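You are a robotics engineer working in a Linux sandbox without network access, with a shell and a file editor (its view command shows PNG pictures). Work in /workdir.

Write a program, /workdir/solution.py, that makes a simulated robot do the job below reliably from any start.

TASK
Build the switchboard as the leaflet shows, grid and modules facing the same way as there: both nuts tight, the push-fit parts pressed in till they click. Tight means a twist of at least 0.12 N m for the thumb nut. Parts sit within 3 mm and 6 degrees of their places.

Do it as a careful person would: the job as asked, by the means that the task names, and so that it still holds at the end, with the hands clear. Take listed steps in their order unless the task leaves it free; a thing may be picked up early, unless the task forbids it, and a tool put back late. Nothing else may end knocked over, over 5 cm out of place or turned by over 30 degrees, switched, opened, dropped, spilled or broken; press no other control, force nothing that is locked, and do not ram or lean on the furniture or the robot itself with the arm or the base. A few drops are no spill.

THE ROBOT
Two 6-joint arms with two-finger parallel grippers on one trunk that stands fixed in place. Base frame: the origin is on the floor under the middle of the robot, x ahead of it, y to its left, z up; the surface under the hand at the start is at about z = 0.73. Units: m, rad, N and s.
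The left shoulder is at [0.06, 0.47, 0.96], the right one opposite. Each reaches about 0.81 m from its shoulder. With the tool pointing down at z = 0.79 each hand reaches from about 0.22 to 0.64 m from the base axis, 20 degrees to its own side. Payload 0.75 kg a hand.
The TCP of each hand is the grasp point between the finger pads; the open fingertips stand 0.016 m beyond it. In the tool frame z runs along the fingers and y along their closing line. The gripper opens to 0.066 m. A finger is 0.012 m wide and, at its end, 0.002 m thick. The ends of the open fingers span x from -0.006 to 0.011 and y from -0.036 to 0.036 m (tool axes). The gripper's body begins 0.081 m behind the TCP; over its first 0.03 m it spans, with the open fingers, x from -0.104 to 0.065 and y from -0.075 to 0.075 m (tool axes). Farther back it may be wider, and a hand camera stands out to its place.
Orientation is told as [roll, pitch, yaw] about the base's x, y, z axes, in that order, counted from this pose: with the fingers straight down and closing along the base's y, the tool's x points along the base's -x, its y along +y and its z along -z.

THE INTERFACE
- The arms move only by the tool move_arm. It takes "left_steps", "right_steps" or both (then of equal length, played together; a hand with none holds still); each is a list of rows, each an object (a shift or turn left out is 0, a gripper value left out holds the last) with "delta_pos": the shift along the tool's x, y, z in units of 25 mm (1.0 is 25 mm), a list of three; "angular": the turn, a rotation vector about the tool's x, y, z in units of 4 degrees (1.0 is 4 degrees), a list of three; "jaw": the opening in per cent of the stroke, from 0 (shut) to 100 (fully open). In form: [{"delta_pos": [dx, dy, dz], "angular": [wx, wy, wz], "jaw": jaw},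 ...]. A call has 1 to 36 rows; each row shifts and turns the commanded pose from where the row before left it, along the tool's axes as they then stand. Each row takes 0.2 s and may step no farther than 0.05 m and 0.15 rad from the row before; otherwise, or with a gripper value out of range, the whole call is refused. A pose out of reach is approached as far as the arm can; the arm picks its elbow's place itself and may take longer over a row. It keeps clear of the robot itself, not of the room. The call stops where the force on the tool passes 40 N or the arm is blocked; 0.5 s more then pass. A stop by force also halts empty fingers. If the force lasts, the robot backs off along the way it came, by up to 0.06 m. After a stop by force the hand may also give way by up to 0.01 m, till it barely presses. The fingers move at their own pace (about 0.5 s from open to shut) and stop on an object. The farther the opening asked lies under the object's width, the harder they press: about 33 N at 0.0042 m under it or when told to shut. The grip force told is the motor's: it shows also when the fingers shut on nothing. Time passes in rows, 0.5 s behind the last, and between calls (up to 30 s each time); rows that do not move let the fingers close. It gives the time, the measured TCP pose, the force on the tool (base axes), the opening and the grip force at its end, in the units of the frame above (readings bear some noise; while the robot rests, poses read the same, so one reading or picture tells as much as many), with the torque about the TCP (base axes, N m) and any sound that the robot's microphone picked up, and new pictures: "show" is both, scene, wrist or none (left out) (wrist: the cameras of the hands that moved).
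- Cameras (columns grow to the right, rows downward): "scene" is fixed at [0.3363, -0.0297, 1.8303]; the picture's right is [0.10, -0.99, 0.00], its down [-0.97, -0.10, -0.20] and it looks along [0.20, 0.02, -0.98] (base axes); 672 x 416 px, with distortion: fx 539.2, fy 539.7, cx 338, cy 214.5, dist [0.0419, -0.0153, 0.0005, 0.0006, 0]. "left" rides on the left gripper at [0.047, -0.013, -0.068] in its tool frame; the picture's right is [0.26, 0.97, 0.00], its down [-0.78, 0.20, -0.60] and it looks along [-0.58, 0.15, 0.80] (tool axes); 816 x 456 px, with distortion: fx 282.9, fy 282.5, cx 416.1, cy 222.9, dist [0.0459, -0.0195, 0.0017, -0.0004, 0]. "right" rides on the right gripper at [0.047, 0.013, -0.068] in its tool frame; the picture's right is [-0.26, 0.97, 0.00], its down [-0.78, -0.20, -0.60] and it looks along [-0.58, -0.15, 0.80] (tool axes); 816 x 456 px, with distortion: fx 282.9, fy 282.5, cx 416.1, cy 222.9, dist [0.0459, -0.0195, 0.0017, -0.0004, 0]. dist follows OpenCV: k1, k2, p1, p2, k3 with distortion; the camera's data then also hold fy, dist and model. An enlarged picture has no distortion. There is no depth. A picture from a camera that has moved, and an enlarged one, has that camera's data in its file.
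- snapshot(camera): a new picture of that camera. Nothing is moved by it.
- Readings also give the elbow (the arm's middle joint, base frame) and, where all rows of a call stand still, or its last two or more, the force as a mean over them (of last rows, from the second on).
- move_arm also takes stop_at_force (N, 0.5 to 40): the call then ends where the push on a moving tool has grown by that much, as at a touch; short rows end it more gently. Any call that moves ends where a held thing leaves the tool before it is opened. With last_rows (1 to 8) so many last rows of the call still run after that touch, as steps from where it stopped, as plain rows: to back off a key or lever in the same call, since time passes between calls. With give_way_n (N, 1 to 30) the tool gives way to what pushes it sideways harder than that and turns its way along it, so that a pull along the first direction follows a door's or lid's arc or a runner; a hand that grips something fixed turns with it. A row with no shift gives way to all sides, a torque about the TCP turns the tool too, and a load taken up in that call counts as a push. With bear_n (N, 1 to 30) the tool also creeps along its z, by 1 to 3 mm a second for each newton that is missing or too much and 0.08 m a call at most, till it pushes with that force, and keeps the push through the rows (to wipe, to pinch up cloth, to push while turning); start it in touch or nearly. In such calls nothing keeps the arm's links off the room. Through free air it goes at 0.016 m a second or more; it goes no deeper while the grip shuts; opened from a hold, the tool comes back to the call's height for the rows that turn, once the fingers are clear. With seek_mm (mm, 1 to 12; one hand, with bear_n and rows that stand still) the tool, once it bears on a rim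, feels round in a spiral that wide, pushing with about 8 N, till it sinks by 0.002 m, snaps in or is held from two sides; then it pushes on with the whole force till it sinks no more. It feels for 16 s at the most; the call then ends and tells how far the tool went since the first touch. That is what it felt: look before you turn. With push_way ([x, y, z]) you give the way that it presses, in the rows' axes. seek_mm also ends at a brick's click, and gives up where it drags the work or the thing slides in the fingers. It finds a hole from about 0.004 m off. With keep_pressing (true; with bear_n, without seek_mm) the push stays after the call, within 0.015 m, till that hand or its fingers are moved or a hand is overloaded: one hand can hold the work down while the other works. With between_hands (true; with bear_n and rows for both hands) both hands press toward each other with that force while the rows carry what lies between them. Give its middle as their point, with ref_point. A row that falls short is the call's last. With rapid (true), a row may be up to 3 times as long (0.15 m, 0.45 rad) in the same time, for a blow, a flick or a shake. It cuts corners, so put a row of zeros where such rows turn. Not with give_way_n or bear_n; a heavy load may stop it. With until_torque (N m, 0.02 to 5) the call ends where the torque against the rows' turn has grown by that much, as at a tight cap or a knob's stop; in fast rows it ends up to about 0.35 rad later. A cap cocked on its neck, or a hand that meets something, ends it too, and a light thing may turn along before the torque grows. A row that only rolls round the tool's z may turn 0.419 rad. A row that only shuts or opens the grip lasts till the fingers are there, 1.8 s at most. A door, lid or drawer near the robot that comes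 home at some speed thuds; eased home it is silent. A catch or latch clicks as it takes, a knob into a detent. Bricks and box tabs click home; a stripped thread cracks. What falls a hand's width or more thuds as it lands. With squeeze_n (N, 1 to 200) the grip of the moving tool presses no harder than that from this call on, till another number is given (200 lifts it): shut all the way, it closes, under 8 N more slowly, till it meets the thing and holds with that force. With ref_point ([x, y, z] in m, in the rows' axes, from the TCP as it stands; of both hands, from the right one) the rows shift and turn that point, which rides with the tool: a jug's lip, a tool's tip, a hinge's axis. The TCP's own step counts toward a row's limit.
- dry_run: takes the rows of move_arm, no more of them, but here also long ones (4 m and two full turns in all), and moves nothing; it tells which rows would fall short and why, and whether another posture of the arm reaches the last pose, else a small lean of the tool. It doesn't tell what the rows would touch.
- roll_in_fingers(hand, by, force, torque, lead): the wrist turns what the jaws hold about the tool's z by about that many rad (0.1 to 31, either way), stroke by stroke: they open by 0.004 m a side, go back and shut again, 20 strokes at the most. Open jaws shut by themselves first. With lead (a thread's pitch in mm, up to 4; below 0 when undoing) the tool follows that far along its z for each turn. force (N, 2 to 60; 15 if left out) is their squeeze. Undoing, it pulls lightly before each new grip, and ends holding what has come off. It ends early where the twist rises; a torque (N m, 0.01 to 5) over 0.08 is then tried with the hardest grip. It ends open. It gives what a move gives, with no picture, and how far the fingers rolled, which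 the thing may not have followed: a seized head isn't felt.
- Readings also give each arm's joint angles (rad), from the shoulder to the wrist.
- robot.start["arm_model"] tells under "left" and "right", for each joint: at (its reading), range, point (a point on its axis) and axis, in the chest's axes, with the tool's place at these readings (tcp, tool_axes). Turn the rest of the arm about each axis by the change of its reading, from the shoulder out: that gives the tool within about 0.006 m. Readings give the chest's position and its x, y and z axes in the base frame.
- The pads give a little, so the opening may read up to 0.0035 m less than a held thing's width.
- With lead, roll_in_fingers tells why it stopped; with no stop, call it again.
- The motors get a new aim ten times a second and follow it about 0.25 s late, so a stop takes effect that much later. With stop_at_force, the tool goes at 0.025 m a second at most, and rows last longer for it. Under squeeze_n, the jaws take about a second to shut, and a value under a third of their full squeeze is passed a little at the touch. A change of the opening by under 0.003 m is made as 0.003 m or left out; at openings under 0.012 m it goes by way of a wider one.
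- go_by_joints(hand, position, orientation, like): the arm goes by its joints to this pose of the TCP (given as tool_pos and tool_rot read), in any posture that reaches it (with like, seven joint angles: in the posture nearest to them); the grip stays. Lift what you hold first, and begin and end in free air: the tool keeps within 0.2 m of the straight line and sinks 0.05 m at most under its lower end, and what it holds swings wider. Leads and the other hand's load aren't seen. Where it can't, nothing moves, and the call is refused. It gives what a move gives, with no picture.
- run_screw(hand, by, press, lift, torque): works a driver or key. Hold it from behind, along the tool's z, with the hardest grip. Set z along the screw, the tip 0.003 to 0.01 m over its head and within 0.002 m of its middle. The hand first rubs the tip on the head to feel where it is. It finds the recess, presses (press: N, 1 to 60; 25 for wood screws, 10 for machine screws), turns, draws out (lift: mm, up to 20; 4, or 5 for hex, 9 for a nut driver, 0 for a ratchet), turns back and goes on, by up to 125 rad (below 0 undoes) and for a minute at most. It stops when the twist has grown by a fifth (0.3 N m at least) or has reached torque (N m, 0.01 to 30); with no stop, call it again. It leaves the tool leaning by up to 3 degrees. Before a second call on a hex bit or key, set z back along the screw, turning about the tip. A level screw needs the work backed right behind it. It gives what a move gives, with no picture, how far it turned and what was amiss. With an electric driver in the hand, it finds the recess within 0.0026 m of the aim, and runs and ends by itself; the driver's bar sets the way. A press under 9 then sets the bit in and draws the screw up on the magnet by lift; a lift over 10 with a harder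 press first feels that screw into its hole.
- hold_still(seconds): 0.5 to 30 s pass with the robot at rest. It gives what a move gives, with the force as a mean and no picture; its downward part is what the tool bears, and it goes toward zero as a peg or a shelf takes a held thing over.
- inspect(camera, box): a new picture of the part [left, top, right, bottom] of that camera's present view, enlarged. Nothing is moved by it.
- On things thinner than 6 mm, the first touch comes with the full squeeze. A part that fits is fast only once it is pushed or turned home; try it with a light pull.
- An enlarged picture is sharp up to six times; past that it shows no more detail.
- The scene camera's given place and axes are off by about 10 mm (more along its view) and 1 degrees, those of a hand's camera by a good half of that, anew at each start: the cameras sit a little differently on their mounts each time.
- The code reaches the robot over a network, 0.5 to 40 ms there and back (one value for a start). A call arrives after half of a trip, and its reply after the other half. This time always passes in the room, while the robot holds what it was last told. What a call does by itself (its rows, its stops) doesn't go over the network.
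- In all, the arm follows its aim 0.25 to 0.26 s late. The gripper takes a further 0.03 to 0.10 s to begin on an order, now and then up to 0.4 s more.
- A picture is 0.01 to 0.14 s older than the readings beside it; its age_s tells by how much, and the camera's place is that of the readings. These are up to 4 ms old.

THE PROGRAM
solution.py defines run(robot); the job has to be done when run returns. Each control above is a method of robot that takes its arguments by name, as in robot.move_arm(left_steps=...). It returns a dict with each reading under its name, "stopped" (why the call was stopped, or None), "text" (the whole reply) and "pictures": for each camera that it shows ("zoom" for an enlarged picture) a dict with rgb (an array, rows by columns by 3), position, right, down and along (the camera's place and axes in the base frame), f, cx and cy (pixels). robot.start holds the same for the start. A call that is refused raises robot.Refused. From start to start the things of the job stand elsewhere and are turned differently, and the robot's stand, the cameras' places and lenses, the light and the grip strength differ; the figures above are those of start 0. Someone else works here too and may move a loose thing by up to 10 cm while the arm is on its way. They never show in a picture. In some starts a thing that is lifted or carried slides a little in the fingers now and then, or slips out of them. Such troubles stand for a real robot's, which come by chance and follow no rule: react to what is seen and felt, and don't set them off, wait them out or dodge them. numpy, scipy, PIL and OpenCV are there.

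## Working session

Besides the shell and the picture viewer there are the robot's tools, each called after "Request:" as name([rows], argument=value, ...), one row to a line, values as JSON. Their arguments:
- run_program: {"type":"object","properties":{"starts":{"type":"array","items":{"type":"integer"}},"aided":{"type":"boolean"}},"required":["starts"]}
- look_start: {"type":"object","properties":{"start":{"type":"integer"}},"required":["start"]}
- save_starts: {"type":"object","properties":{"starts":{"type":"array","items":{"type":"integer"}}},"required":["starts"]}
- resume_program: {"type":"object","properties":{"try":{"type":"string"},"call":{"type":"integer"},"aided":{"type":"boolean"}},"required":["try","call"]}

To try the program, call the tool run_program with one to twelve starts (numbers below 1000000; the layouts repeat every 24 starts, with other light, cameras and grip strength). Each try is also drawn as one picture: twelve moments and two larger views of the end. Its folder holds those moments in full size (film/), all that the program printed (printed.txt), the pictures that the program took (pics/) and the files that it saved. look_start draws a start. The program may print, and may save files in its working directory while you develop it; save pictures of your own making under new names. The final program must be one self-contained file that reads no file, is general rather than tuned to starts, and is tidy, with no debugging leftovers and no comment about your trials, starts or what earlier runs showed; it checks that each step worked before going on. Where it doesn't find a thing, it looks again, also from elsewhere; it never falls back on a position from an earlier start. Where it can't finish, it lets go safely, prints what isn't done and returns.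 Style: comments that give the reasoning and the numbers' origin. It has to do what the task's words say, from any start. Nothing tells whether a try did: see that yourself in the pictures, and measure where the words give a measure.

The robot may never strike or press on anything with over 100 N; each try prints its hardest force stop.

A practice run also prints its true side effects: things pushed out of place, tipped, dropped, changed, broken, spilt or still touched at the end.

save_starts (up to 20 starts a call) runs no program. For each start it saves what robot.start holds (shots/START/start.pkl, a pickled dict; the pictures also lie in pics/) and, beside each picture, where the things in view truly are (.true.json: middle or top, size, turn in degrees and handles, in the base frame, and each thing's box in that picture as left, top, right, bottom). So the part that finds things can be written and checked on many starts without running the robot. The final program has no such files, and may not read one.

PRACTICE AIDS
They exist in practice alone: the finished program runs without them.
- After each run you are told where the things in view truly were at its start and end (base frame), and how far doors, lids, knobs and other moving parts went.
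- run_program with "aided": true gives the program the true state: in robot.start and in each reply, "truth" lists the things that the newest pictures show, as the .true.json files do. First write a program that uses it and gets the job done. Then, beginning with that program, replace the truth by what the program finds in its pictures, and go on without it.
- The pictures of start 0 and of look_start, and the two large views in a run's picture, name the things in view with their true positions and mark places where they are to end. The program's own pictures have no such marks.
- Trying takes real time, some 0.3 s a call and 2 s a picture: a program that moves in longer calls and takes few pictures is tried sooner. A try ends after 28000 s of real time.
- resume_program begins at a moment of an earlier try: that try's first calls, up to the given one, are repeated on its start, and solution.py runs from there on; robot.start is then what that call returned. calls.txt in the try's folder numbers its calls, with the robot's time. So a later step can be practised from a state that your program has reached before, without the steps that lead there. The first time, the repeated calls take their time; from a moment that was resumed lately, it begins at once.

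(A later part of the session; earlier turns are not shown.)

```bash
cd /workdir && sed -n 850,1280p solution.py
```

```text
        """Forgets what was known of the frame and sets it at T."""
        self.parent = parent
        self.local = T if parent is None else inv(parent.T) @ T
        self.chart.P[self.slot] = self.chart.P[:, self.slot] = 0
        self.doubt(spread)

    def doubt(self, spread, axes=np.eye(3)):
        """Adds to the frame's uncertainty, along the table's axes or those given."""
        R = np.kron(np.eye(2), self.T[:3, :3].T @ axes)
        self.chart.P[self.slot, self.slot] += R * spread ** 2 @ R.T

    @property
    def T(self):
        return self.local if self.parent is None else self.parent.T @ self.local

    @property
    def p(self):
        return self.T[:3, 3]

    @property
    def body(self):
        return self.shape, self.T

    def own_slopes(self, about):
        T = self.T
        R = T[:3, :3]
        return np.block([[R, np.cross(R.T, about - T[:3, 3]).T], [np.zeros((3, 3)), R]])

    def slopes(self, about):
        """The frame's twist about a point for a unit of each error in the chart."""
        A = np.zeros((6, len(self.chart.P))) if self.parent is None else self.parent.slopes(about)
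        A[:, self.slot] = self.own_slopes(about)
        return A

    def correct(self, change):
        self.local = self.local @ pose(change[:3], turn(change[3:]))


class Chart:
    def __init__(self):
        self.frames, self.P = [], np.zeros((0, 0))

    def tie(self, frame, camera):
        """Notes that the frame was placed by this camera's picture, and so shares the camera's errors."""
        A = frame.slopes(frame.p) - camera.slopes(frame.p)
        H = np.vstack([np.cross(unit(frame.p - camera.p), A[:3].T).T / MM, A[5] / (2 * DEG)])
        PH = self.P @ H.T
        self.P -= PH @ np.linalg.solve(H @ PH + np.eye(4), PH.T)

    def learn(self, picture, camera, frames, hiding=()):
        """Corrects the chart by those frames that agree with the picture; gives each one's score."""
        picture.T = camera.T
        bodies = {frame: frame.body for frame in frames}
        sets = {frame: Edges(picture, *bodies[frame], [bodies[f] for f in frames if f is not frame] + list(hiding))
                for frame in frames}
        sets = {frame: edges for frame, edges in sets.items() if edges.weight.sum() >= 16}
        scores = {}
        while sets:
            A = np.vstack([frame.slopes(edges.about) - camera.slopes(edges.about) for frame, edges in sets.items()])
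            PA = self.P @ A.T
            fit = Fit(list(sets.values()), A @ PA, coarse=True)
            scores.update(zip(sets, fit.scores))
            if min(fit.scores) > AGREES:
                change = PA @ fit.pull
                for frame in self.frames:
                    frame.correct(change[frame.slot])
                self.P -= PA @ fit.gain @ PA.T
                self.P = (self.P + self.P.T) / 2
                picture.T = camera.T
                break
            sets = {frame: edges for frame, edges in sets.items() if scores[frame] > AGREES}
        return scores


# --------------------------------------------------------------------------------------
# The arms. Lengths and joint ranges are those of robot.start["arm_model"].
# --------------------------------------------------------------------------------------

UPPER_ARM, ELBOW_BEND, FOREARM, HAND = np.hypot(0.05955, 0.3), np.arctan2(0.05955, 0.3), 0.3, 0.1997
# Kept off the joints' stops, and off the straight elbow and wrist where a joint loses its say.
LOWEST, HIGHEST = np.array([[-1.6, -0.8, 0.5, -1.5, 0.25, -2.95], [1.6, 1.18, 2.7, 1.5, 2.1, 2.95]])
STIFFNESS = np.array([400, 230, 650, 45, 180, 10])  # N m/rad, from readings while pressing on the table
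STROKE = 0.066
DOWN = np.diag([-1.0, 1, -1])
TIP = np.array([3.8, 0, 16]) * MM  # midway between the fingertips, in the tool's frame


class Setback(Exception):
    """A step did not come out as it should; it is worth looking again and retrying."""


class Joints(Frame):
    """The tool as seen from the shoulder; its six errors are the zero points of the joints."""

    def __init__(self, chart, stand, sign):
        self.sign, self.zeros, self.angles, self.rest = sign, np.zeros(6), np.zeros(6), np.eye(4)
        super().__init__(chart, stand, np.eye(4), np.array([0.012, 0.012, 0.015, 0.04, 0.05, 0.03]))

    def forward(self, q):
        """The tool's pose, and each joint's axis with a point on it."""
        upper = rz(self.sign * q[0]) @ ry(q[1])
        fore = upper @ ry(q[2]) @ rz(self.sign * q[3])
        R = fore @ ry(q[4]) @ rz(self.sign * q[5])
        elbow = UPPER_ARM * (upper @ ry(ELBOW_BEND))[:, 2]
        wrist = elbow + FOREARM * fore[:, 2]
        axes = [self.sign * UP, upper[:, 1], upper[:, 1], self.sign * fore[:, 2], fore[:, 1], self.sign * R[:, 2]]
        return pose(wrist + HAND * R[:, 2], R), np.array(axes), np.array([0 * UP, 0 * UP, elbow, wrist, wrist, wrist])

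    def backward(self, T):
        """The angles for a pose or an array of poses, elbow up; beyond reach the elbow comes out straight."""
        x, y, z = np.moveaxis(T[..., :3, 3] - HAND * T[..., :3, 2], -1, 0)
        swing = np.arctan2(y, x)
        bend = np.arccos(np.clip((x * x + y * y + z * z - UPPER_ARM ** 2 - FOREARM ** 2) / (2 * UPPER_ARM * FOREARM), -1, 1))
        rise = np.arctan2(np.hypot(x, y), z) - np.arctan2(FOREARM * np.sin(bend), UPPER_ARM + FOREARM * np.cos(bend))
        # The tool's three axes as seen along the forearm's own three.
        ahead, left, up = np.moveaxis(T[..., :3, :3], (-2, -1), (0, 1))
        out, side = np.cos(swing) * ahead + np.sin(swing) * left, np.cos(swing) * left - np.sin(swing) * ahead
        c, s = np.cos(rise + bend), np.sin(rise + bend)
        under, along = c * out - s * up, s * out + c * up
        return np.stack([self.sign * swing, rise - ELBOW_BEND, bend + ELBOW_BEND, self.sign * np.arctan2(side[2], under[2]),
                         np.arccos(np.clip(along[2], -1, 1)), self.sign * np.arctan2(along[1], -along[0])], -1)

    def read(self, angles, T):
        # The angles are rounded more coarsely than the pose; `rest` makes up the difference.
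        self.angles, self.rest = angles, inv(self.forward(angles)[0]) @ T
        self.correct(np.zeros(6))

    def own_slopes(self, about):
        _, axes, points = self.forward(self.angles + self.zeros)
        stand = self.parent.T
        axes = axes @ stand[:3, :3].T
        return np.c_[np.cross(axes, about - apply(stand, points)), axes].T

    def correct(self, change):
        self.zeros = self.zeros + change
        self.local = self.forward(self.angles + self.zeros)[0] @ self.rest


class Arm:
    """Moves the tool to true poses, allowing for what the chart knows and for the joints' friction."""

    def __init__(self, robot, chart, side):
        self.robot, self.side, self.sign = robot, side, 1.0 if side == "right" else -1.0
        self.shoulder = pose((0.06, -0.47 * self.sign, 0.96))
        self.stand = Frame(chart, None, self.shoulder, spread_of((7, 4, 4), 0.5))
        self.joints = Joints(chart, self.stand, self.sign)
        self.tool = Frame(chart, self.joints, np.eye(4), np.zeros(6))
        self.clicked = False  # a push fit was heard to snap, and not to pop out again
        self.take(robot.start)
        self.mount = inv(self.reading) @ Picture(robot.start["pictures"][side]).T
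        self.camera = Frame(chart, self.tool, self.tool.T @ self.mount, np.zeros(6))
        self.regain()

    def take(self, reply):
        def value(name):
            return np.array(reply[f"{self.side}_{name}"], float)
        self.reply = reply
        heard = str(reply.get("heard", ""))
        if "snap" in heard or "pop" in heard:
            self.clicked = heard.rfind("snap") > heard.rfind("pop")
        self.reading = pose(value("tool_pos"), Rotation.from_euler("xyz", value("tool_rot")).as_matrix() @ DOWN)
        self.force, self.torque, self.gap = value("force"), value("torque"), float(value("finger_gap"))
        # The third of the seven angles belongs to no joint.
        self.joints.read(np.delete(value("joint angles"), 2), inv(self.shoulder) @ self.reading)
        # The encoders count in steps of 1.5 mrad, which leaves this much open at each new pose.
        self.tool.put(self.joints, self.joints.T, spread_of(0.35, 0.08))
        self.tool.shape = finger_shape(round(self.gap, 4))

    @property
    def angles(self):
        return self.angles_for(self.tool.T)

    def angles_for(self, T):
        return self.joints.backward(inv(self.stand.T) @ T)

    def pose_for(self, angles):
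        return self.stand.T @ self.joints.forward(angles)[0]

    def margin(self, T):
        """How far (rad) the joints are from their limits in this pose; below 0 it is out of reach."""
        q = self.angles_for(T)
        return np.minimum(q - LOWEST, HIGHEST - q).min(-1)

    def order_for(self, angles):
        """The angles to command so that the joints come to rest at these true ones."""
        self.way = np.clip(self.way + (angles - self.aim) / 0.002, -1, 1)
        self.aim, self.wanted = angles, None
        # Fitted to readings (mrad): shoulder and elbow sag under the arm's weight, and friction,
        # which grows with that load, stops each joint short on the side that it comes from.
        upper, fore = np.sin(angles[1] + ELBOW_BEND), np.sin(angles[1] + angles[2])
        sag = np.array([0, 1.3 + 19.6 * upper + 11.5 * fore, 0.5 + 8.2 * fore, 0, 0, 0])
        friction = np.array([2.7, 2.6 + 14.1 * upper + 8.3 * fore, 4 + 4.6 * fore, 3.2, 4.2, 3.7])
        return angles - self.joints.zeros + (self.way * friction - sag) / 1000

    def set_joints(self, angles):
        """A short move by the joints. It repeats to 0.3 mm, where rows end up to 1 mm off."""
        order = self.order_for(angles)
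        self.command = self.shoulder @ self.joints.forward(order)[0]
        turned = Rotation.from_matrix(self.command[:3, :3] @ DOWN).as_euler("xyz")
        try:
            self.take(self.robot.go_by_joints(hand=self.side, position=self.command[:3, 3].tolist(),
                                              orientation=turned.tolist(), like=np.insert(order, 2, 0).tolist()))
        except self.robot.Refused as refusal:
            self.aim, self.command = self.angles, self.reading
            raise Setback(f"the {self.side} arm cannot go there") from refusal

    def rest(self):
        """The joints creep on for 0.3 s after a move, and pictures are up to 0.14 s old."""
        self.take(self.robot.hold_still(seconds=0.5))

    def regain(self):
        """Commands the pose that the tool has. Rows add to the command, which is unknown after a stop."""
        self.aim, self.way, self.trim = self.angles, np.zeros(6), np.zeros(6)
        self.set_joints(self.aim)

    def rows_to(self, order):
        """Rows from the commanded pose to that of new angles, within the limits of 0.05 m and 0.15 rad."""
        before, self.command = self.command, self.shoulder @ self.joints.forward(order)[0]
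        step = inv(before) @ self.command
        n = int(max(norm(step[:3, 3]) / 0.048, norm(turn_of(step)) / 0.145)) + 1
        each = turn_of(step) / n
        return [{"delta_pos": (turn(-each * k) @ step[:3, 3] / n / 0.025).tolist(), "angular": (each / (4 * DEG)).tolist()}
                for k in range(n)]

    def send(self, rows, gap=None, **options):
        """Plays rows; False if they were cut short."""
        if gap is not None:
            rows[0] = dict(rows[0], jaw=float(np.clip(100 * gap / STROKE, 0, 100)))
        for first in range(0, len(rows), 36):
            self.take(self.robot.move_arm(**{f"{self.side}_steps": rows[first:first + 36]}, **options))
            if self.reply["stopped"] or "out of reach" in self.reply["text"]:
                self.regain()
                return False
        return True

    def follow(self, poses, gap=None, **options):
        return self.send([row for T in poses for row in self.rows_to(self.order_for(self.angles_for(T)))], gap, **options)

    def grip(self, gap, **options):
        return self.send([{}], gap, **options)

    @property
    def goal(self):
        return self.pose_for(self.aim)

    def line(self, T, step=20 * MM, start=None):
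        """Poses on the straight way to T, slowing down toward its end."""
        start = self.goal if start is None else start
        twist = twist_of(T @ inv(start), start[:3, 3])
        n = int(1.3 * max(norm(twist[:3]) / step, norm(twist[3:]) / 0.1)) + 1
        return [twist_pose(twist * (1 - (1 - k / n) ** 1.5), start[:3, 3]) @ start for k in range(1, n + 1)]

    def arc(self, start, end, step):
        """Poses between two others by turning the joints evenly, at a steady height of the tips."""
        a, b = self.angles_for(start), self.angles_for(end)
        low, high = apply(start, TIP)[2], apply(end, TIP)[2]
        n = int(1.3 * max(norm(end[:3, 3] - start[:3, 3]) / step, np.abs(b - a).max() / 0.16)) + 1
        shares = [0.5 * k / n + 0.25 - 0.25 * np.cos(np.pi * k / n) for k in range(1, n + 1)]
        poses = [self.pose_for(a + share * (b - a)) for share in shares]
        return [raised(T, max(0.0, low + share * (high - low) - apply(T, TIP)[2])) for T, share in zip(poses, shares)]

    def miss(self, T):
        """How far the tool is from T, as the way that a point 30 mm from the tips has yet to go."""
        twist = twist_of(T @ inv(self.tool.T), apply(T, TIP))
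        return np.hypot(norm(twist[:3]), 30 * MM * norm(twist[3:]))

    def counted(self, angles):
        """The pose that the encoders give at these true angles."""
        return self.shoulder @ self.joints.forward(angles - self.joints.zeros)[0]

    def land(self, T, run_up=True):
        """Comes down to a pose close by, trimmed by what the joints missed in the landing just before."""
        if self.wanted is not None:
            short = twist_of(self.wanted @ inv(self.counted(self.angles)), apply(self.wanted, TIP))
            # The first miss is mostly bias, the later ones mostly scatter.
            self.trim = np.clip(self.trim + (0.35 if self.trim.any() else 0.6) * short, -spread_of(4, 1), spread_of(4, 1))
        end = self.angles_for(twist_pose(self.trim, apply(T, TIP)) @ T)
        if run_up:
            # Every joint turns at least 4 mrad, so that its friction ends on a known side.
            run = self.angles_for(T) - self.angles_for(raised(T, 4 * MM))
            self.set_joints(end - np.where(run < 0, -1, 1) * np.maximum(np.abs(run), 0.004))
        self.set_joints(end)
        self.rest()
        self.wanted = self.counted(self.angles_for(T))

    def reach(self, T, within):
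        """Lands until the tool is that near to T; False if it stays 2 mm farther off."""
        for count in range(8):
            self.land(T, run_up=count > 0)
            if self.miss(T) < within + 0.4 * MM * max(0, count - 2):
                return True
        return False

    def push(self, force, point, shifts=(0 * UP,)):
        """Commands each joint as far beyond its aim as it takes to bear straight down on a point, also while shifting."""
        aim, goal, beyond = self.aim, self.goal, -force * self.joints.own_slopes(point)[2] / STIFFNESS
        rows = [row for shift in shifts for row in self.rows_to(self.order_for(self.angles_for(pose(shift) @ goal) + beyond))]
        self.aim = aim
        return self.send(rows)

    def rub(self, radius, point):
        """Circles out to this radius under a light touch, so that a part that rests on a rim drops in."""
        self.push(4, point, [rz(k * np.pi / 4)[:, 0] * radius * min(k / 20, 1, (28 - k) / 2) for k in range(29)])

    def roll(self, angle, pace=0.4, **options):
        """Turns the last joint alone, clockwise as seen from above."""
        rows = int(abs(angle) / pace) + 1
        self.command = self.command @ pose(R=rz(angle))
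        self.aim = self.aim + np.r_[np.zeros(5), self.sign * angle]
        return self.send([{"angular": [0, 0, angle / rows / (4 * DEG)]}] * rows, **options)

    def picture(self):
        picture = Picture(self.robot.snapshot(camera=self.side)["pictures"][self.side])
        picture.T = self.camera.T
        return picture


# --------------------------------------------------------------------------------------
# Grasps. The pads always lie flat on two faces; the tool may lean about its closing line,
# which lengthens the arm's reach without tilting the part.
# --------------------------------------------------------------------------------------

Grasp = collections.namedtuple("Grasp", "T width opening cost")


# The rail, the bracket behind it and the hand camera (mm, tool frame), each with 5 mm to spare.
HAND_BODY = MM * np.vstack([lattice((-30, -80, -105), (38, 80, -68), 14), lattice((-115, -28, -140), (-55, 28, -90), 14),
                            lattice((35, -28, -92), (68, 28, -60), 14)])


def hand_points(gap):
    """Points on the hand's surface, in the tool's frame."""
    share = np.linspace(0, 1, 16)[:, None, None] ** 1.5
    tip = np.array([(x, y, 16) for x in (-1.2, 3.8, 8.8) for y in (0, 2)])
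    root = np.array([(x, y, -44) for x in (-22, 3, 28) for y in (4, 22)])
    finger = (tip + share * (root - tip)).reshape(-1, 3) * MM + (0, gap / 2, 0)
    return np.vstack([finger, finger * (1, -1, 1), HAND_BODY])


def tool_at(tip, yaw, lean=0.0):
    R = rz(yaw) @ ry(lean) @ DOWN
    return pose(np.asarray(tip, float) - R @ TIP, R)


@functools.lru_cache(maxsize=None)
def grasps_of(kind, to_fit):
    """Grasps in the part's frame. In the case there is room for the fingers only along y."""
    size = SHAPES[kind].high - SHAPES[kind].low
    # Heights are those of the fingertips (mm). The grid is taken by its rib, the cover by its middle
    # strip; by no more than that strip's thickness where it has fallen onto the modules.
    if kind in ROUND:
        heights, ways = [3.0], [(yaw, size[0]) for yaw in range(0, 360, 30)]
    else:
        heights = {"grid": [5.5], "cover": [17.5, 19.7]}.get(kind, [20.0 if kind in MODULES else 8.0])
        width = {"grid": 14 * MM, "cover": 24.4 * MM}.get(kind, size[1])
        ways = [(0, width), (180, width)]
        if not to_fit and size[0] < STROKE - 5 * MM:
            ways += [(90, size[0]), (270, size[0])]
    found = []
    for height, (yaw, width), lean in itertools.product(heights, ways, range(-36, 37, 6)):
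        # Leaning lowers a corner of the 10 mm tip; the pad's middle, 4 mm up, stays over the part's.
        slant = np.sin(lean * DEG)
        tip = rz(yaw * DEG) @ (-4 * slant, 0, height + 3 * abs(slant)) * MM
        cost = (lean / 20) ** 2 + (width > 50 * MM) + 0.15 * (height - heights[0])
        found.append(Grasp(tool_at(tip, yaw * DEG, lean * DEG), width, min(width + 10 * MM, STROKE), cost))
    return found


@functools.lru_cache(maxsize=None)
def tumbling_grasps(kind, depth=13 * MM):
    """Grasps from all sides. Taken leaning one way and set down leaning the other, a part is turned over."""
    shape, found = SHAPES[kind], []
    middle = 21 * MM * UP if kind in MODULES else shape.middle
    half = shape.solids[0].corners.max(0) - middle
    closings = [rz(yaw * DEG) for yaw in range(0, 360, 30 if kind in ROUND else 90)] + [rx(np.pi / 2), rx(-np.pi / 2)]
    for closing, lean in itertools.product(closings, np.arange(0, 360, 7.5)):
        R = closing @ ry(lean * DEG) @ DOWN
        # The tips go so deep past the part's surface, but not beyond its middle.
        tip = middle - R[:, 2] * max(0.0, 1 / (np.abs(R[:, 2]) / half).max() - depth)
        a, b = (1 - shape.cast(tip - 3 * MM * R[:, 2] + way, -way[None])[0][0] for way in (R[:, 1], -R[:, 1]))
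        # Gripped short of its full width, a round part would be squeezed out.
        if 1.8 * norm(R[:, 1] * half) < a + b < STROKE - 5 * MM:
            T = pose(tip + R[:, 1] * (a - b) / 2 - R @ TIP, R)
            found.append(Grasp(T, a + b, min(a + b + 12 * MM, STROKE), 3 + (a + b > 50 * MM)))
    return found


def sides_up(kind, grasp):
    """The directions in the part that can point up while it stands on the table in this grasp."""
    across, along, hand = grasp.T[:3, 1], grasp.T[:3, 2], apply(grasp.T, hand_points(grasp.opening))
    axes = rz(np.arctan2(across[1], across[0]) * (kind in ROUND and abs(across[2]) < 0.5)).T
    # The tool leans by 53 degrees at most, and no part of the hand may touch the table.
    return [tuple(up.round(6) + 0.0) for up in np.vstack([axes, -axes])
            if abs(up @ across) < 0.3 and -up @ along > 0.6 and (hand @ up).min() > (SHAPES[kind].hull @ up).min()]


def short_of(T, distance):
    """The tool's pose so far back along the steepest way on which the fingers pass a part."""
    return pose(distance * unit(UP - T[2, 1] * T[:3, 1])) @ T


# --------------------------------------------------------------------------------------
# The bench: both arms, and where the parts are.
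# --------------------------------------------------------------------------------------

KIT = [*LARGE, *[kind for kind, _, _ in WINDOWS], *BARS, "knob", "nut", "nut"]
# All that a hand can hide from the scene camera, with that camera's error added.
HAND_BLOCK = Shape([Solid([(x * a, y * b, z) for x, y, z in ((25, 55, 30), (110, 95, -70), (110, 60, -230))
                           for a in (-1, 1) for b in (-1, 1)], BLACK)], 4)
# Places (x, y on the arm's own side, degrees toward the middle) from which a hand camera overlooks the table.
LOOKOUTS = [(0.45, 0.15, 17), (0.52, 0.33, 85), (0.3, 0.33, 70), (0.28, 0.42, 0)]


class Part(Frame):
    def __init__(self, chart, kind):
        super().__init__(chart, None, pose(R=FACING), np.zeros(6), SHAPES[kind])
        self.kind = kind
        self.lost = True  # its pose is unknown
        self.fallen = False  # it may lie anyhow, and on other parts
        self.sought = False  # the hand cameras have looked for it in vain
        self.earlier = self.whence = None  # the last scene picture from before it was lost, and its place then
        self.laid = 0 * UP  # where its top pointed as it was set down; a knob on its side hardly shows that
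        self.guesses = []  # rival poses that a second view has yet to decide between
        self.score = 0.0  # how well it agreed with the last picture that had it in view
        self.missed = False  # the last picture that should have shown it did not
        self.seat = np.eye(4) if kind == "case" else None  # the seat in the case that it has been put in
        self.tries = 0  # how often it has been pressed or turned there
        self.shifts = 0  # how often it has been set down on the table

    def mislay(self):
        """Notes that the part has fallen, somewhere near its last pose."""
```

```bash
cd /workdir && sed -n 1280,1700p solution.py
```

```text
        """Notes that the part has fallen, somewhere near its last pose."""
        self.put(None, raised(self.T, min(0.0, TABLE + 0.03 - self.p[2])), np.zeros(6))
        self.lost, self.fallen, self.laid, self.seat, self.tries = True, True, 0 * UP, None, 0


class Bench:
    def __init__(self, robot):
        self.robot, self.chart = robot, Chart()
        self.arms = [Arm(robot, self.chart, side) for side in ("left", "right")]
        self.scene = Frame(self.chart, None, Picture(robot.start["pictures"]["scene"]).T, spread_of((10, 10, 20), 1))
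        self.parts = [Part(self.chart, kind) for kind in KIT]
        self.case, self.grid = self.parts[:2]
        self.parked = set()
        self.view = self.overview = None  # the last hand picture and the last whole scene picture
        self.hands = []  # the bodies that the parked hands are in the latter

    def known(self):
        return [part for part in self.parts if not part.lost]

    def loose(self):
        return [part for part in self.known() if part.parent is None and part.kind not in LARGE]

    def bodies(self, *but):
        return [part.body for part in self.known() if part not in but]

    def held(self, arm):
        return next((part for part in self.known() if part.parent is arm.tool), None)

    def cross(self, arm, T, gap=None):
        """Goes up, across with 18 mm to spare over the tallest part, and down to T."""
        load, arm.trim = self.held(arm), np.zeros(6)
        points = hand_points(arm.gap)
        if load:
            points = np.vstack([points, apply(load.local, load.shape.hull)])
        level = max([TABLE + 0.05] + [apply(U, shape.hull)[:, 2].max() for shape, U in self.bodies(load)]) + 18 * MM
        start, end = (raised(U, max(0.0, level - apply(U, points)[:, 2].min())) for U in (arm.goal, T))
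        poses = arm.line(start) + arm.arc(start, end, (28 if load else 40) * MM)
        if end[2, 3] > T[2, 3]:
            poses += [end] + arm.line(T, start=end)
        if not arm.follow(poses, gap):
            raise Setback(f"the {load.kind} slipped out of the fingers" if load and arm.gap < 5 * MM
                          else f"the {arm.side} arm was stopped on its way")

    def park(self, arm):
        """Takes the arm out of the other one's way and of the scene camera's view."""
        if arm not in self.parked:
            self.cross(arm, tool_at((0.33, -0.49 * arm.sign, TABLE + 0.14), 0))
            self.parked.add(arm)

    def travel(self, arm, T, gap=None):
        for other in self.arms:
            if other is not arm:
                self.park(other)
        self.parked.discard(arm)
        self.cross(arm, T, gap)

    def study(self, picture, camera, hiding):
        for part in self.known():
            part.doubt(spread_of((0.1, 0.1, 0.01), (0.01, 0.01, 0.05)))
        scores = self.chart.learn(picture, camera, self.known(), hiding)
        seen = set()
        for part, score in scores.items():
            part.score = score
            # A part in its seat vouches for those that it is fitted to, which it may hide.
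            while score > AGREES and isinstance(part, Part):
                seen.add(part)
                part = part.parent
        for part in seen | {part for part in scores if picture.scale(part.p) < 0.9 * MM}:
            part.missed = part not in seen
        return seen

    def look(self, arm):
        """Takes a hand picture and gives the parts that are where the chart has them."""
        self.view = arm.picture()
        return self.study(self.view, arm.camera, [arm.tool.body])

    def zoom(self, wide, point, radius):
        """An enlarged scene picture round a point, with about 0.5 mm to a pixel."""
        wide.T = self.scene.T
        half = np.minimum(wide.size / wide.size[1] * max(0.1, radius + 0.02) / wide.scale(point), wide.size / 2 - 1)
        middle = np.clip(wide.project(point), half, wide.size - 1 - half)
        reply = self.robot.inspect(camera="scene", box=[round(v) for v in np.r_[middle - half, middle + half]])
        picture = Picture(reply["pictures"]["zoom"])
        picture.T = self.scene.T
        return picture

    def adopt(self, part, T, camera):
        """Notes where a camera has found a part; one that shows no facing keeps the one nearest to its last."""
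        if part.kind in TWO_WAY:
            T = min(T, T @ pose(R=rz(np.pi)), key=lambda U: norm(turn_of(inv(part.T) @ U)))
        elif part.kind == "knob" and T[:2, 2] @ part.laid[:2] < -0.5:
            T = twist_pose(np.r_[0 * UP, np.pi * UP], apply(T, part.shape.middle)) @ T
        part.lost = part.missed = False
        part.fallen = not stands(T)
        part.put(None, T, spread_of(10, 6) if part.fallen else on_table(50, 10))
        if part.fallen and apply(T, part.shape.hull)[:, 2].min() < TABLE + 2 * MM:
            part.put(None, T, spread_of((10, 10, 0.7), 4))
        self.chart.tie(part, camera)

    def search(self, wide, camera, hiding):
        """Looks for the lost parts in a picture, the large ones first."""
        self.search_standing(wide, camera, hiding)
        for part in self.parts:
            if part.lost:
                self.search_fallen(part, wide, camera, hiding)

    def search_standing(self, wide, camera, hiding):
        def lost(kind):
            return next((part for part in self.parts if part.lost and not part.fallen and part.kind == kind), None)
        # A side of a fallen part can pass for a smaller one that stands.
        wary = 0.15 * any(part.lost and part.fallen for part in self.parts)
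        for wanted in filter(lost, dict.fromkeys(KIT)):
            shape = SHAPES[wanted]
            for place in likely_places(wide, shape, self.bodies() + hiding, 20):
                if not lost(wanted):
                    break
                picture = self.zoom(wide, place, 1.3 * shape.radius) if camera is self.scene else wide
                score, T = outline_near(picture, wanted, place, self.bodies() + hiding)
                if score < 0.3 or picture.scale(place) > 1.2 * MM:
                    continue
                score, share, kind, T = identify(picture, wanted, T, self.bodies() + hiding)
                free = room(apply(T, shape.points), self.bodies()) > -2 * MM
                if lost(kind) and free and convincing(score - wary, share - wary):
                    self.adopt(lost(kind), T, camera)

    def search_fallen(self, part, wide, camera, hiding):
        shape, bodies, last = part.shape, self.bodies(), apply(part.T, part.shape.middle)
        overview, places, guesses = self.overview, [], []
        change = changes(overview, part.earlier or overview)
        seats = [self.case.T @ seat for kind, seat in STEPS
                 if kind == part.kind and all(other.seat is not seat for other in self.parts)]

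        def plausible(guess):
            """Among so many poses, false ones fit on other things; but there the scene is as it was before."""
            points = apply(guess.T, shape.middle + 0.7 * (shape.points - shape.middle))
            pixels = overview.project(points)
            met = cast(overview.eye, unit(points - overview.eye), [(shape, guess.T), *self.hands])[3]
            shown = overview.inside(pixels) & (met == 0)
            if not part.earlier or 2 * shown.sum() <= (met >= 0).sum() or norm(points.mean(0) - part.whence) < shape.radius:
                return convincing(guess.score, guess.share)
            columns, rows = pixels[shown].round().astype(int).T
            return guess.score > 0.4 and guess.merit > 0.9 and change[rows, columns].mean() > 0.45

        for place in itertools.chain(changed_places(overview, change, shape, bodies, last, 4), [last],
                                     *[likely_places(wide, shape, bodies + hiding, 2, side) for side in (UP, -UP)]):
            new = all(norm(np.cross(place - other, unit(place - wide.eye))) > 0.01 for other in places)
            if new and wide.inside(wide.project(place)):
                places.append(place)
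                picture = self.zoom(wide, place, 1.3 * shape.radius) if camera is self.scene else wide
                if picture.scale(place) < 1.2 * MM:
                    guesses += filter(plausible, tumbled_near(picture, part.kind, place, bodies, hiding, seats))
                if any(guess.merit > 2.2 for guess in guesses):
                    break
        guesses = [guess._replace(merit=guess.merit + 0.3 * guess.T[:3, 2] @ part.laid) for guess in guesses]
        part.guesses = sorted(guesses, key=lambda guess: -guess.merit)[:12]
        if guesses:
            self.adopt(part, part.guesses[0].T, camera)

    def confirm(self, wide, hiding):
        """Checks each known part that the scene camera has in view."""
        seen = set()
        for part in self.known():
            if part not in seen and part.parent is None and wide.inside(wide.project(part.p)):
                seen |= self.study(self.zoom(wide, part.p, part.shape.radius), self.scene, hiding)
        for part in seen:
            part.missed = False

    def follow_case(self, wide):
        """With other parts in it the case no longer looks like itself; the uppermost is sought round its last place."""
        top, was = [part for part in self.parts[:3] if part.seat is not None][-1], self.case.T
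        edges = Edges(self.zoom(wide, top.p, 0.2), *top.body, self.bodies(top) + self.hands)
        for T in [was, *[flat(D @ was) for _, D in slide(edges, 0.11, np.arange(-30, 31, 3) * DEG, 3)], was]:
            if self.case.missed:
                self.case.put(None, T, on_table(10, 4))
                self.confirm(wide, self.hands)

    def survey(self):
        """Brings the chart up to date: anything loose may have been moved meanwhile."""
        for arm in self.arms:
            self.park(arm)
        hands = self.hands = [(HAND_BLOCK, arm.tool.T) for arm in self.arms]
        wide = self.overview = Picture(self.robot.snapshot(camera="scene")["pictures"]["scene"])
        wide.T = self.scene.T
        self.confirm(wide, hands)
        laden = any(part.parent is self.case for part in self.parts)
        if laden and self.case.missed:
            self.follow_case(wide)
        for part in self.parts[laden:]:
            part.lost |= part.missed and part.parent is None
        if len(self.known()) < len(KIT):
            self.search(wide, self.scene, hands)
            self.confirm(wide, hands)
        for part in self.known():
            if not part.guesses:
                part.earlier, part.whence = wide, apply(part.T, part.shape.middle)

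    def lookout(self, arm, x, y, degrees):
        self.travel(arm, tool_at((x, -arm.sign * y, TABLE + 0.13), arm.sign * degrees * DEG), STROKE)
        return self.look(arm)

    def scout(self):
        """Looks with the hand cameras for what the scene camera did not find."""
        for place, arm in itertools.product(LOOKOUTS, self.arms):
            if len(self.known()) < len(KIT):
                self.lookout(arm, *place)
                self.search(self.view, arm.camera, [arm.tool.body])

    def find_mount(self, arm, picture):
        """Finds where the hand camera sits by the fingers in its picture; it may be 12 mm off its given place."""
        fingers, given = arm.tool.shape, picture.T @ inv(arm.mount)
        shifted = [settle(picture, fingers, given @ pose(shift), [spread_of(3, 0.01)])[1]
                   for shift in itertools.product(np.arange(-12, 13, 6) * MM, repeat=3)]
        T = max(shifted, key=lambda T: settle(picture, fingers, T, [spread_of(1, 0.3)])[0])
        arm.camera.put(arm.tool, arm.tool.T @ inv(T) @ picture.T, spread_of(4.5, 0.35))
        self.chart.learn(picture, arm.camera, [arm.tool])

    def calibrate(self, arm):
        """Measures the hand camera's place at three openings of the fingers, then the arm's errors by the parts."""
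        for gap in STROKE, 0.7 * STROKE, 0.45 * STROKE:
            arm.grip(gap)
            picture = arm.picture()
            # Seen from the right place the fingers score over 0.93, from a wrong one up to 0.87.
            if gap == STROKE or self.chart.learn(picture, arm.camera, [arm.tool])[arm.tool] < 0.9:
                self.find_mount(arm, picture)
        for place in LOOKOUTS[:2]:
            self.lookout(arm, *place)


# --------------------------------------------------------------------------------------
# Planning. With its tool upright an arm reaches 0.6 m from the shoulder. Case, grid and
# cover stand farther off, so they are pulled nearer, and what is in their way is moved first.
# --------------------------------------------------------------------------------------

Hold = collections.namedtuple("Hold", "cost arm grasp")
WORKPLACE = pose((0.345, 0, TABLE), FACING)  # as near as the robot's stand lets the fingers come
REACHED = 0.58  # x at which the middle of grid or cover can be gripped
# Where the fingertips are set to pull a large part, and where they are aimed in the pull (mm, its frame). The
# heavy case is pinched by its near wall; for grid and cover both fingers hook behind the near strip. The pull
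# lifts the soft arm by up to 4 mm, which is all of the grid's thickness, so there they are aimed lower.
HOOKS = {"case": ((0, -70, 22), (0, -71, 22)), "grid": ((0, -42, 1), (0, -50, -2.5)), "cover": ((0, -36, 11), (0, -50, 10))}
HAND_CORNERS = np.insert(hand_points(STROKE), 3, 1, axis=1)[ConvexHull(hand_points(STROKE)).vertices]
SPOTS = lattice((0.29, -0.5, TABLE), (0.57, 0.48, TABLE), 0.02)


def strain(arm, T):
    """A cost for holding the tool at T (a pose or an array of them) and over it; infinite where the arm cannot."""
    q, margin = arm.angles_for(T), arm.margin(T)
    x, _, z, _ = np.moveaxis(T @ HAND_CORNERS.T, -2, 0)
    wrist = T[..., :3, 3] - HAND * T[..., :3, 2]
    # The robot's stand reaches to x = 0.165 and 0.105 m above the table; the nearer wall is at y = 0.61.
    clear = ((x > 0.185) | (z > TABLE + 0.125)).all(-1) & (wrist[..., 0] > 0.215) & (np.abs(wrist[..., 1]) < 0.52)
    can = clear & (margin > 0) & (arm.margin(raised(T, 0.06)) > -0.15)
    return np.where(can, 6 * np.maximum(0, 0.3 - margin) + 0.3 * q[..., 3] ** 2 + 0.05 * q[..., 5] ** 2, np.inf)


def crowding(T, gap, bodies, least=1 * MM):
    """A cost for how near the open hand comes to bodies, table and walls; infinite where it touches."""
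    points = apply(T, hand_points(gap))
    spare = room(points, bodies)
    if spare < least or points[:, 2].min() < TABLE or np.abs(points[:, 1]).max() > 0.59:
        return np.inf
    return max(0.0, 1 - spare / (4 * MM))


def turns_of(kind, T):
    """The poses in which a part lies as at T."""
    return np.array([T @ pose(R=rz(a * DEG)) for a in range(0, 360, 30 if kind in ROUND else 360)])


class Access:
    """How well a part can be taken in some holds, at each of many poses."""

    def __init__(self, holds, poses, bodies):
        self.holds, self.poses, self.bodies = holds, poses, bodies
        costs = [cost + strain(arm, poses @ grasp.T) for cost, arm, grasp in holds]
        self.costs = np.reshape(costs, (len(holds), len(poses)))
        self.least = self.costs.min(0, initial=np.inf)

    def hold(self, index, least=1 * MM):
        """The first of the four easiest holds at this pose that leaves room for the hand, or None."""
        for k in np.argsort(self.costs[:, index])[:4]:
            grasp = self.holds[k].grasp
            if self.costs[k, index] + crowding(self.poses[index] @ grasp.T, grasp.opening, self.bodies, least) < np.inf:
                return self.holds[k]
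        return None


class Planner(Bench):
    def __init__(self, robot):
        super().__init__(robot)
        self.to_do, self.setbacks, self.dice = list(STEPS), 0, np.random.default_rng(0)

    def whim(self, part, *size):
        """A random cost that grows with the setbacks and the needless moves, so that a retry goes another way."""
        return 0.7 * max(0, self.setbacks - 1, part.shifts - 3) * self.dice.random(*size)

    def seat_of(self, part):
        """Where the part is to go, in the case's frame."""
        return next(seat for kind, seat in self.to_do if kind == part.kind)

    def holds(self, part, candidates):
        """Those of the holds in which the part can be taken where it lies, the easiest first."""
        # Where the cover has fallen onto the modules, the fingertips may rest on them.
        touch = 2 * MM * (part.kind == "cover" and part.fallen)
        found, bodies = [], [(shape, raised(T, -touch)) for shape, T in self.bodies(part)]
        for cost, arm, grasp in candidates:
            cost += strain(arm, part.T @ grasp.T) + self.whim(part)
            if cost < np.inf:
                found.append(Hold(cost + crowding(part.T @ grasp.T, grasp.opening, bodies), arm, grasp))
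        return sorted((hold for hold in found if hold.cost < np.inf), key=lambda hold: hold.cost)

    def any_holds(self, part):
        """The holds for moving a part. If it is fallen or hard to get at: those from all sides, else shallow ones."""
        upright = part.kind in LARGE or not part.fallen
        holds = self.holds(part, [Hold(g.cost, arm, g) for arm in self.arms for g in grasps_of(part.kind, False) if upright])
        for depth in () if part.kind in LARGE else (13 * MM, 4.5 * MM):
            holds = holds or self.holds(part, [Hold(g.cost + 3 * (1 + down), arm, g) for g in tumbling_grasps(part.kind, depth)
                                               for down in [(part.T @ g.T)[2, 2]] if down < -0.5 for arm in self.arms])
        return holds

    def shoves(self, part):
        """The ways to push a part aside with shut fingers: cost, arm, and the tool's first and last pose."""
        middle, outline, others = apply(part.T, part.shape.middle), apply(part.T, part.shape.points), self.bodies(part)
        for way in (rz(yaw_of(self.case.T) + angle * DEG)[:, 0] for angle in range(0, 360, 45)):
            if room(np.vstack([outline + way * k * MM + 3 * MM * UP for k in range(10, 71, 10)]), others) < -3 * MM:
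                continue
            behind = middle + way * (((outline - middle) @ way).min() - 16 * MM)
            for arm, yaw, lean in itertools.product(self.arms, range(0, 360, 30), range(-40, 41, 10)):
                start, end = (tool_at(tip, yaw * DEG, lean * DEG) for tip in (behind, behind + 80 * MM * way))
                # Toward the shoulder is best, for there the tool can lean in more ways.
                cost = strain(arm, start) + strain(arm, end) + 3 * way @ unit(middle - arm.stand.p) + self.whim(part)
                if cost < np.inf:
                    yield cost + crowding(start, 0, self.bodies()) + crowding(end, 0, others), arm, start, end

    def fitting_holds(self, part):
        """The holds in which the part can be put into its seat."""
        seats = turns_of(part.kind, (WORKPLACE if self.is_far(self.case) else self.case.T) @ self.seat_of(part))
        found = [Hold(grasp.cost + 1.5 * strain(arm, seats @ grasp.T).min(), arm, grasp)
                 for arm in self.arms for grasp in grasps_of(part.kind, True)]
        return sorted((hold for hold in found if hold.cost < np.inf), key=lambda hold: hold.cost)

    def is_far(self, part):
        limit = WORKPLACE[0, 3] + 0.04 if part is self.case else REACHED + 0.025
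        return not part.lost and part.parent is None and part.p[0] > limit

    def haul(self, part, arm=None):
        """How a large part is pulled in: the arm, the tool's poses, and the part's pose at the end."""
        start = part.T if part.T[0, 1] > 0 else part.T @ pose(R=rz(np.pi))
        end = WORKPLACE if part is self.case else pose((REACHED, part.p[1], TABLE), FACING)
        first, last = (apply(T, np.array(hook) * MM) for T, hook in zip((start, end), HOOKS[part.kind]))
        pinch = part is self.case
        # The case goes to the arm that faces its near wall least, for that one's pads lie flattest on it.
        arm = arm or min(self.arms, key=lambda a: (first - a.stand.p) @ start[:3, 1] if pinch else norm(first - a.stand.p))
        poses = []
        for share in np.linspace(0, 1, int(norm(last - first) / 0.01) + 2):
            tip = first + (share, share, share > 0) * (last - first)
            out = (tip - arm.stand.p) * (1, 1, 0)
            yaw = (1 - share) * yaw_of(start @ inv(end)) + arm.sign * np.pi / 2 * pinch
            # The tool points outward as far as it takes to keep the wrist within 0.58 m; that lowers the tips' near corners.
            way = unit(out) if pinch else rz(yaw)[:, 0]
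            slant = np.clip((norm(out) - 0.578) / (HAND + TIP[2]) / (way @ unit(out)), 0, 0.85)
            lean = np.r_[UP * 5 * MM * slant, np.arcsin(slant) * np.cross(way, UP)]
            poses.append(twist_pose(lean, tip) @ tool_at(tip, yaw))
        return arm, poses, end @ inv(start) @ part.T

    def lane(self, part):
        """Points that the part and the hand pass through while it is pulled in; it swings into line on the way."""
        _, poses, end = self.haul(part)
        block = lattice(part.shape.low + (0, 0, 5 * MM), part.shape.high * (1, 1, 0) + (0, 0, 5 * MM), 0.012)
        points = [apply(pose(p, R), block) for p in np.linspace(part.p, end[:3, 3], 12) for R in (part.T[:3, :3], end[:3, :3])]
        points = np.vstack(points + [apply(T, hand_points(36 * MM)) for T in poses])
        return points[points[:, 2] < TABLE + 0.05]

    def in_the_way(self, part):
        lane = self.lane(part)
        return [other for other in self.loose() if room(lane, [other.body]) < 12 * MM]

    def next_holds(self, part, up):
        """The holds that take a part further when this side of it is up: into its seat, or onto a better side."""
        if up[2] > 0.5:
            return self.fitting_holds(part)
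        return [Hold(0, arm, grasp) for grasp in tumbling_grasps(part.kind) for ups in [sides_up(part.kind, grasp)]
                if up in ups and max(other[2] for other in ups) > up[2] for arm in self.arms]

    def spot_for(self, part, holds):
        """One of the holds, and a free place to set the part down in it, from which it is easily taken further."""
        taken = [apply(T, shape.points) for shape, T in self.bodies(part)]
        taken += [self.lane(large) for large in self.parts[:3] if self.is_far(large)]
        spare = cKDTree(np.vstack(taken)[:, :2]).query(SPOTS[:, :2])[0] - norm(part.shape.high[:2])
        spots, spare = SPOTS[spare > 0.018], spare[spare > 0.018]
        places = np.array([pose(spot, rz(angle * DEG)) for spot in spots for angle in range(0, 360, 30)]).reshape(-1, 4, 4)
        # Short ways, the scene camera's view (the middle) and room for the fingers are preferred.
        liking = 2 * norm(spots - part.p) + 2 * np.abs(spots[:, 1]) + 100 * np.maximum(0, 0.035 + 0.03 * part.fallen - spare)
        # Just beyond the case both arms can work, so that place is kept for handing parts over.
        liking += 4 * (norm(spots - WORKPLACE[:3, 3] - (0.125, 0.02, 0)) < 0.12)
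        able = collections.defaultdict(list)
        for hold in holds:
            for up in sides_up(part.kind, hold.grasp):
                able[up].append(hold)
        for up in sorted(able, key=lambda up: -up[2]):
            poses = places @ part.shape.lying(up)
            now, later = (Access(holds, poses, self.bodies(part)) for holds in (able[up][:60], self.next_holds(part, up)))
            costs = now.least + np.minimum(later.least, 15) + np.repeat(liking, 12) + self.whim(part, len(poses))
            ranking = np.argsort(costs)[:200]
            # On its side the part may roll a little, so the hand should then have room to spare.
            roomy = (index for index in ranking if up[2] < 0.5 and later.hold(index, 18 * MM))
            # Only for want of a better place does it go to one where neighbours keep the hand from taking it further.
            for index in filter(now.hold, itertools.chain(roomy, filter(later.hold, ranking), ranking)):
                return now.hold(index), poses[index]
        raise Setback(f"there is no free place for the {part.kind}")


# --------------------------------------------------------------------------------------
# Handling: picking parts up, setting them down, and pulling the large ones nearer.
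# --------------------------------------------------------------------------------------

class Hands(Planner):
    gripped = 0.0  # the opening at which the fingers closed on the part that they hold

    def expect(self, arm, part):
        self.verify(arm, part, self.look(arm))
```

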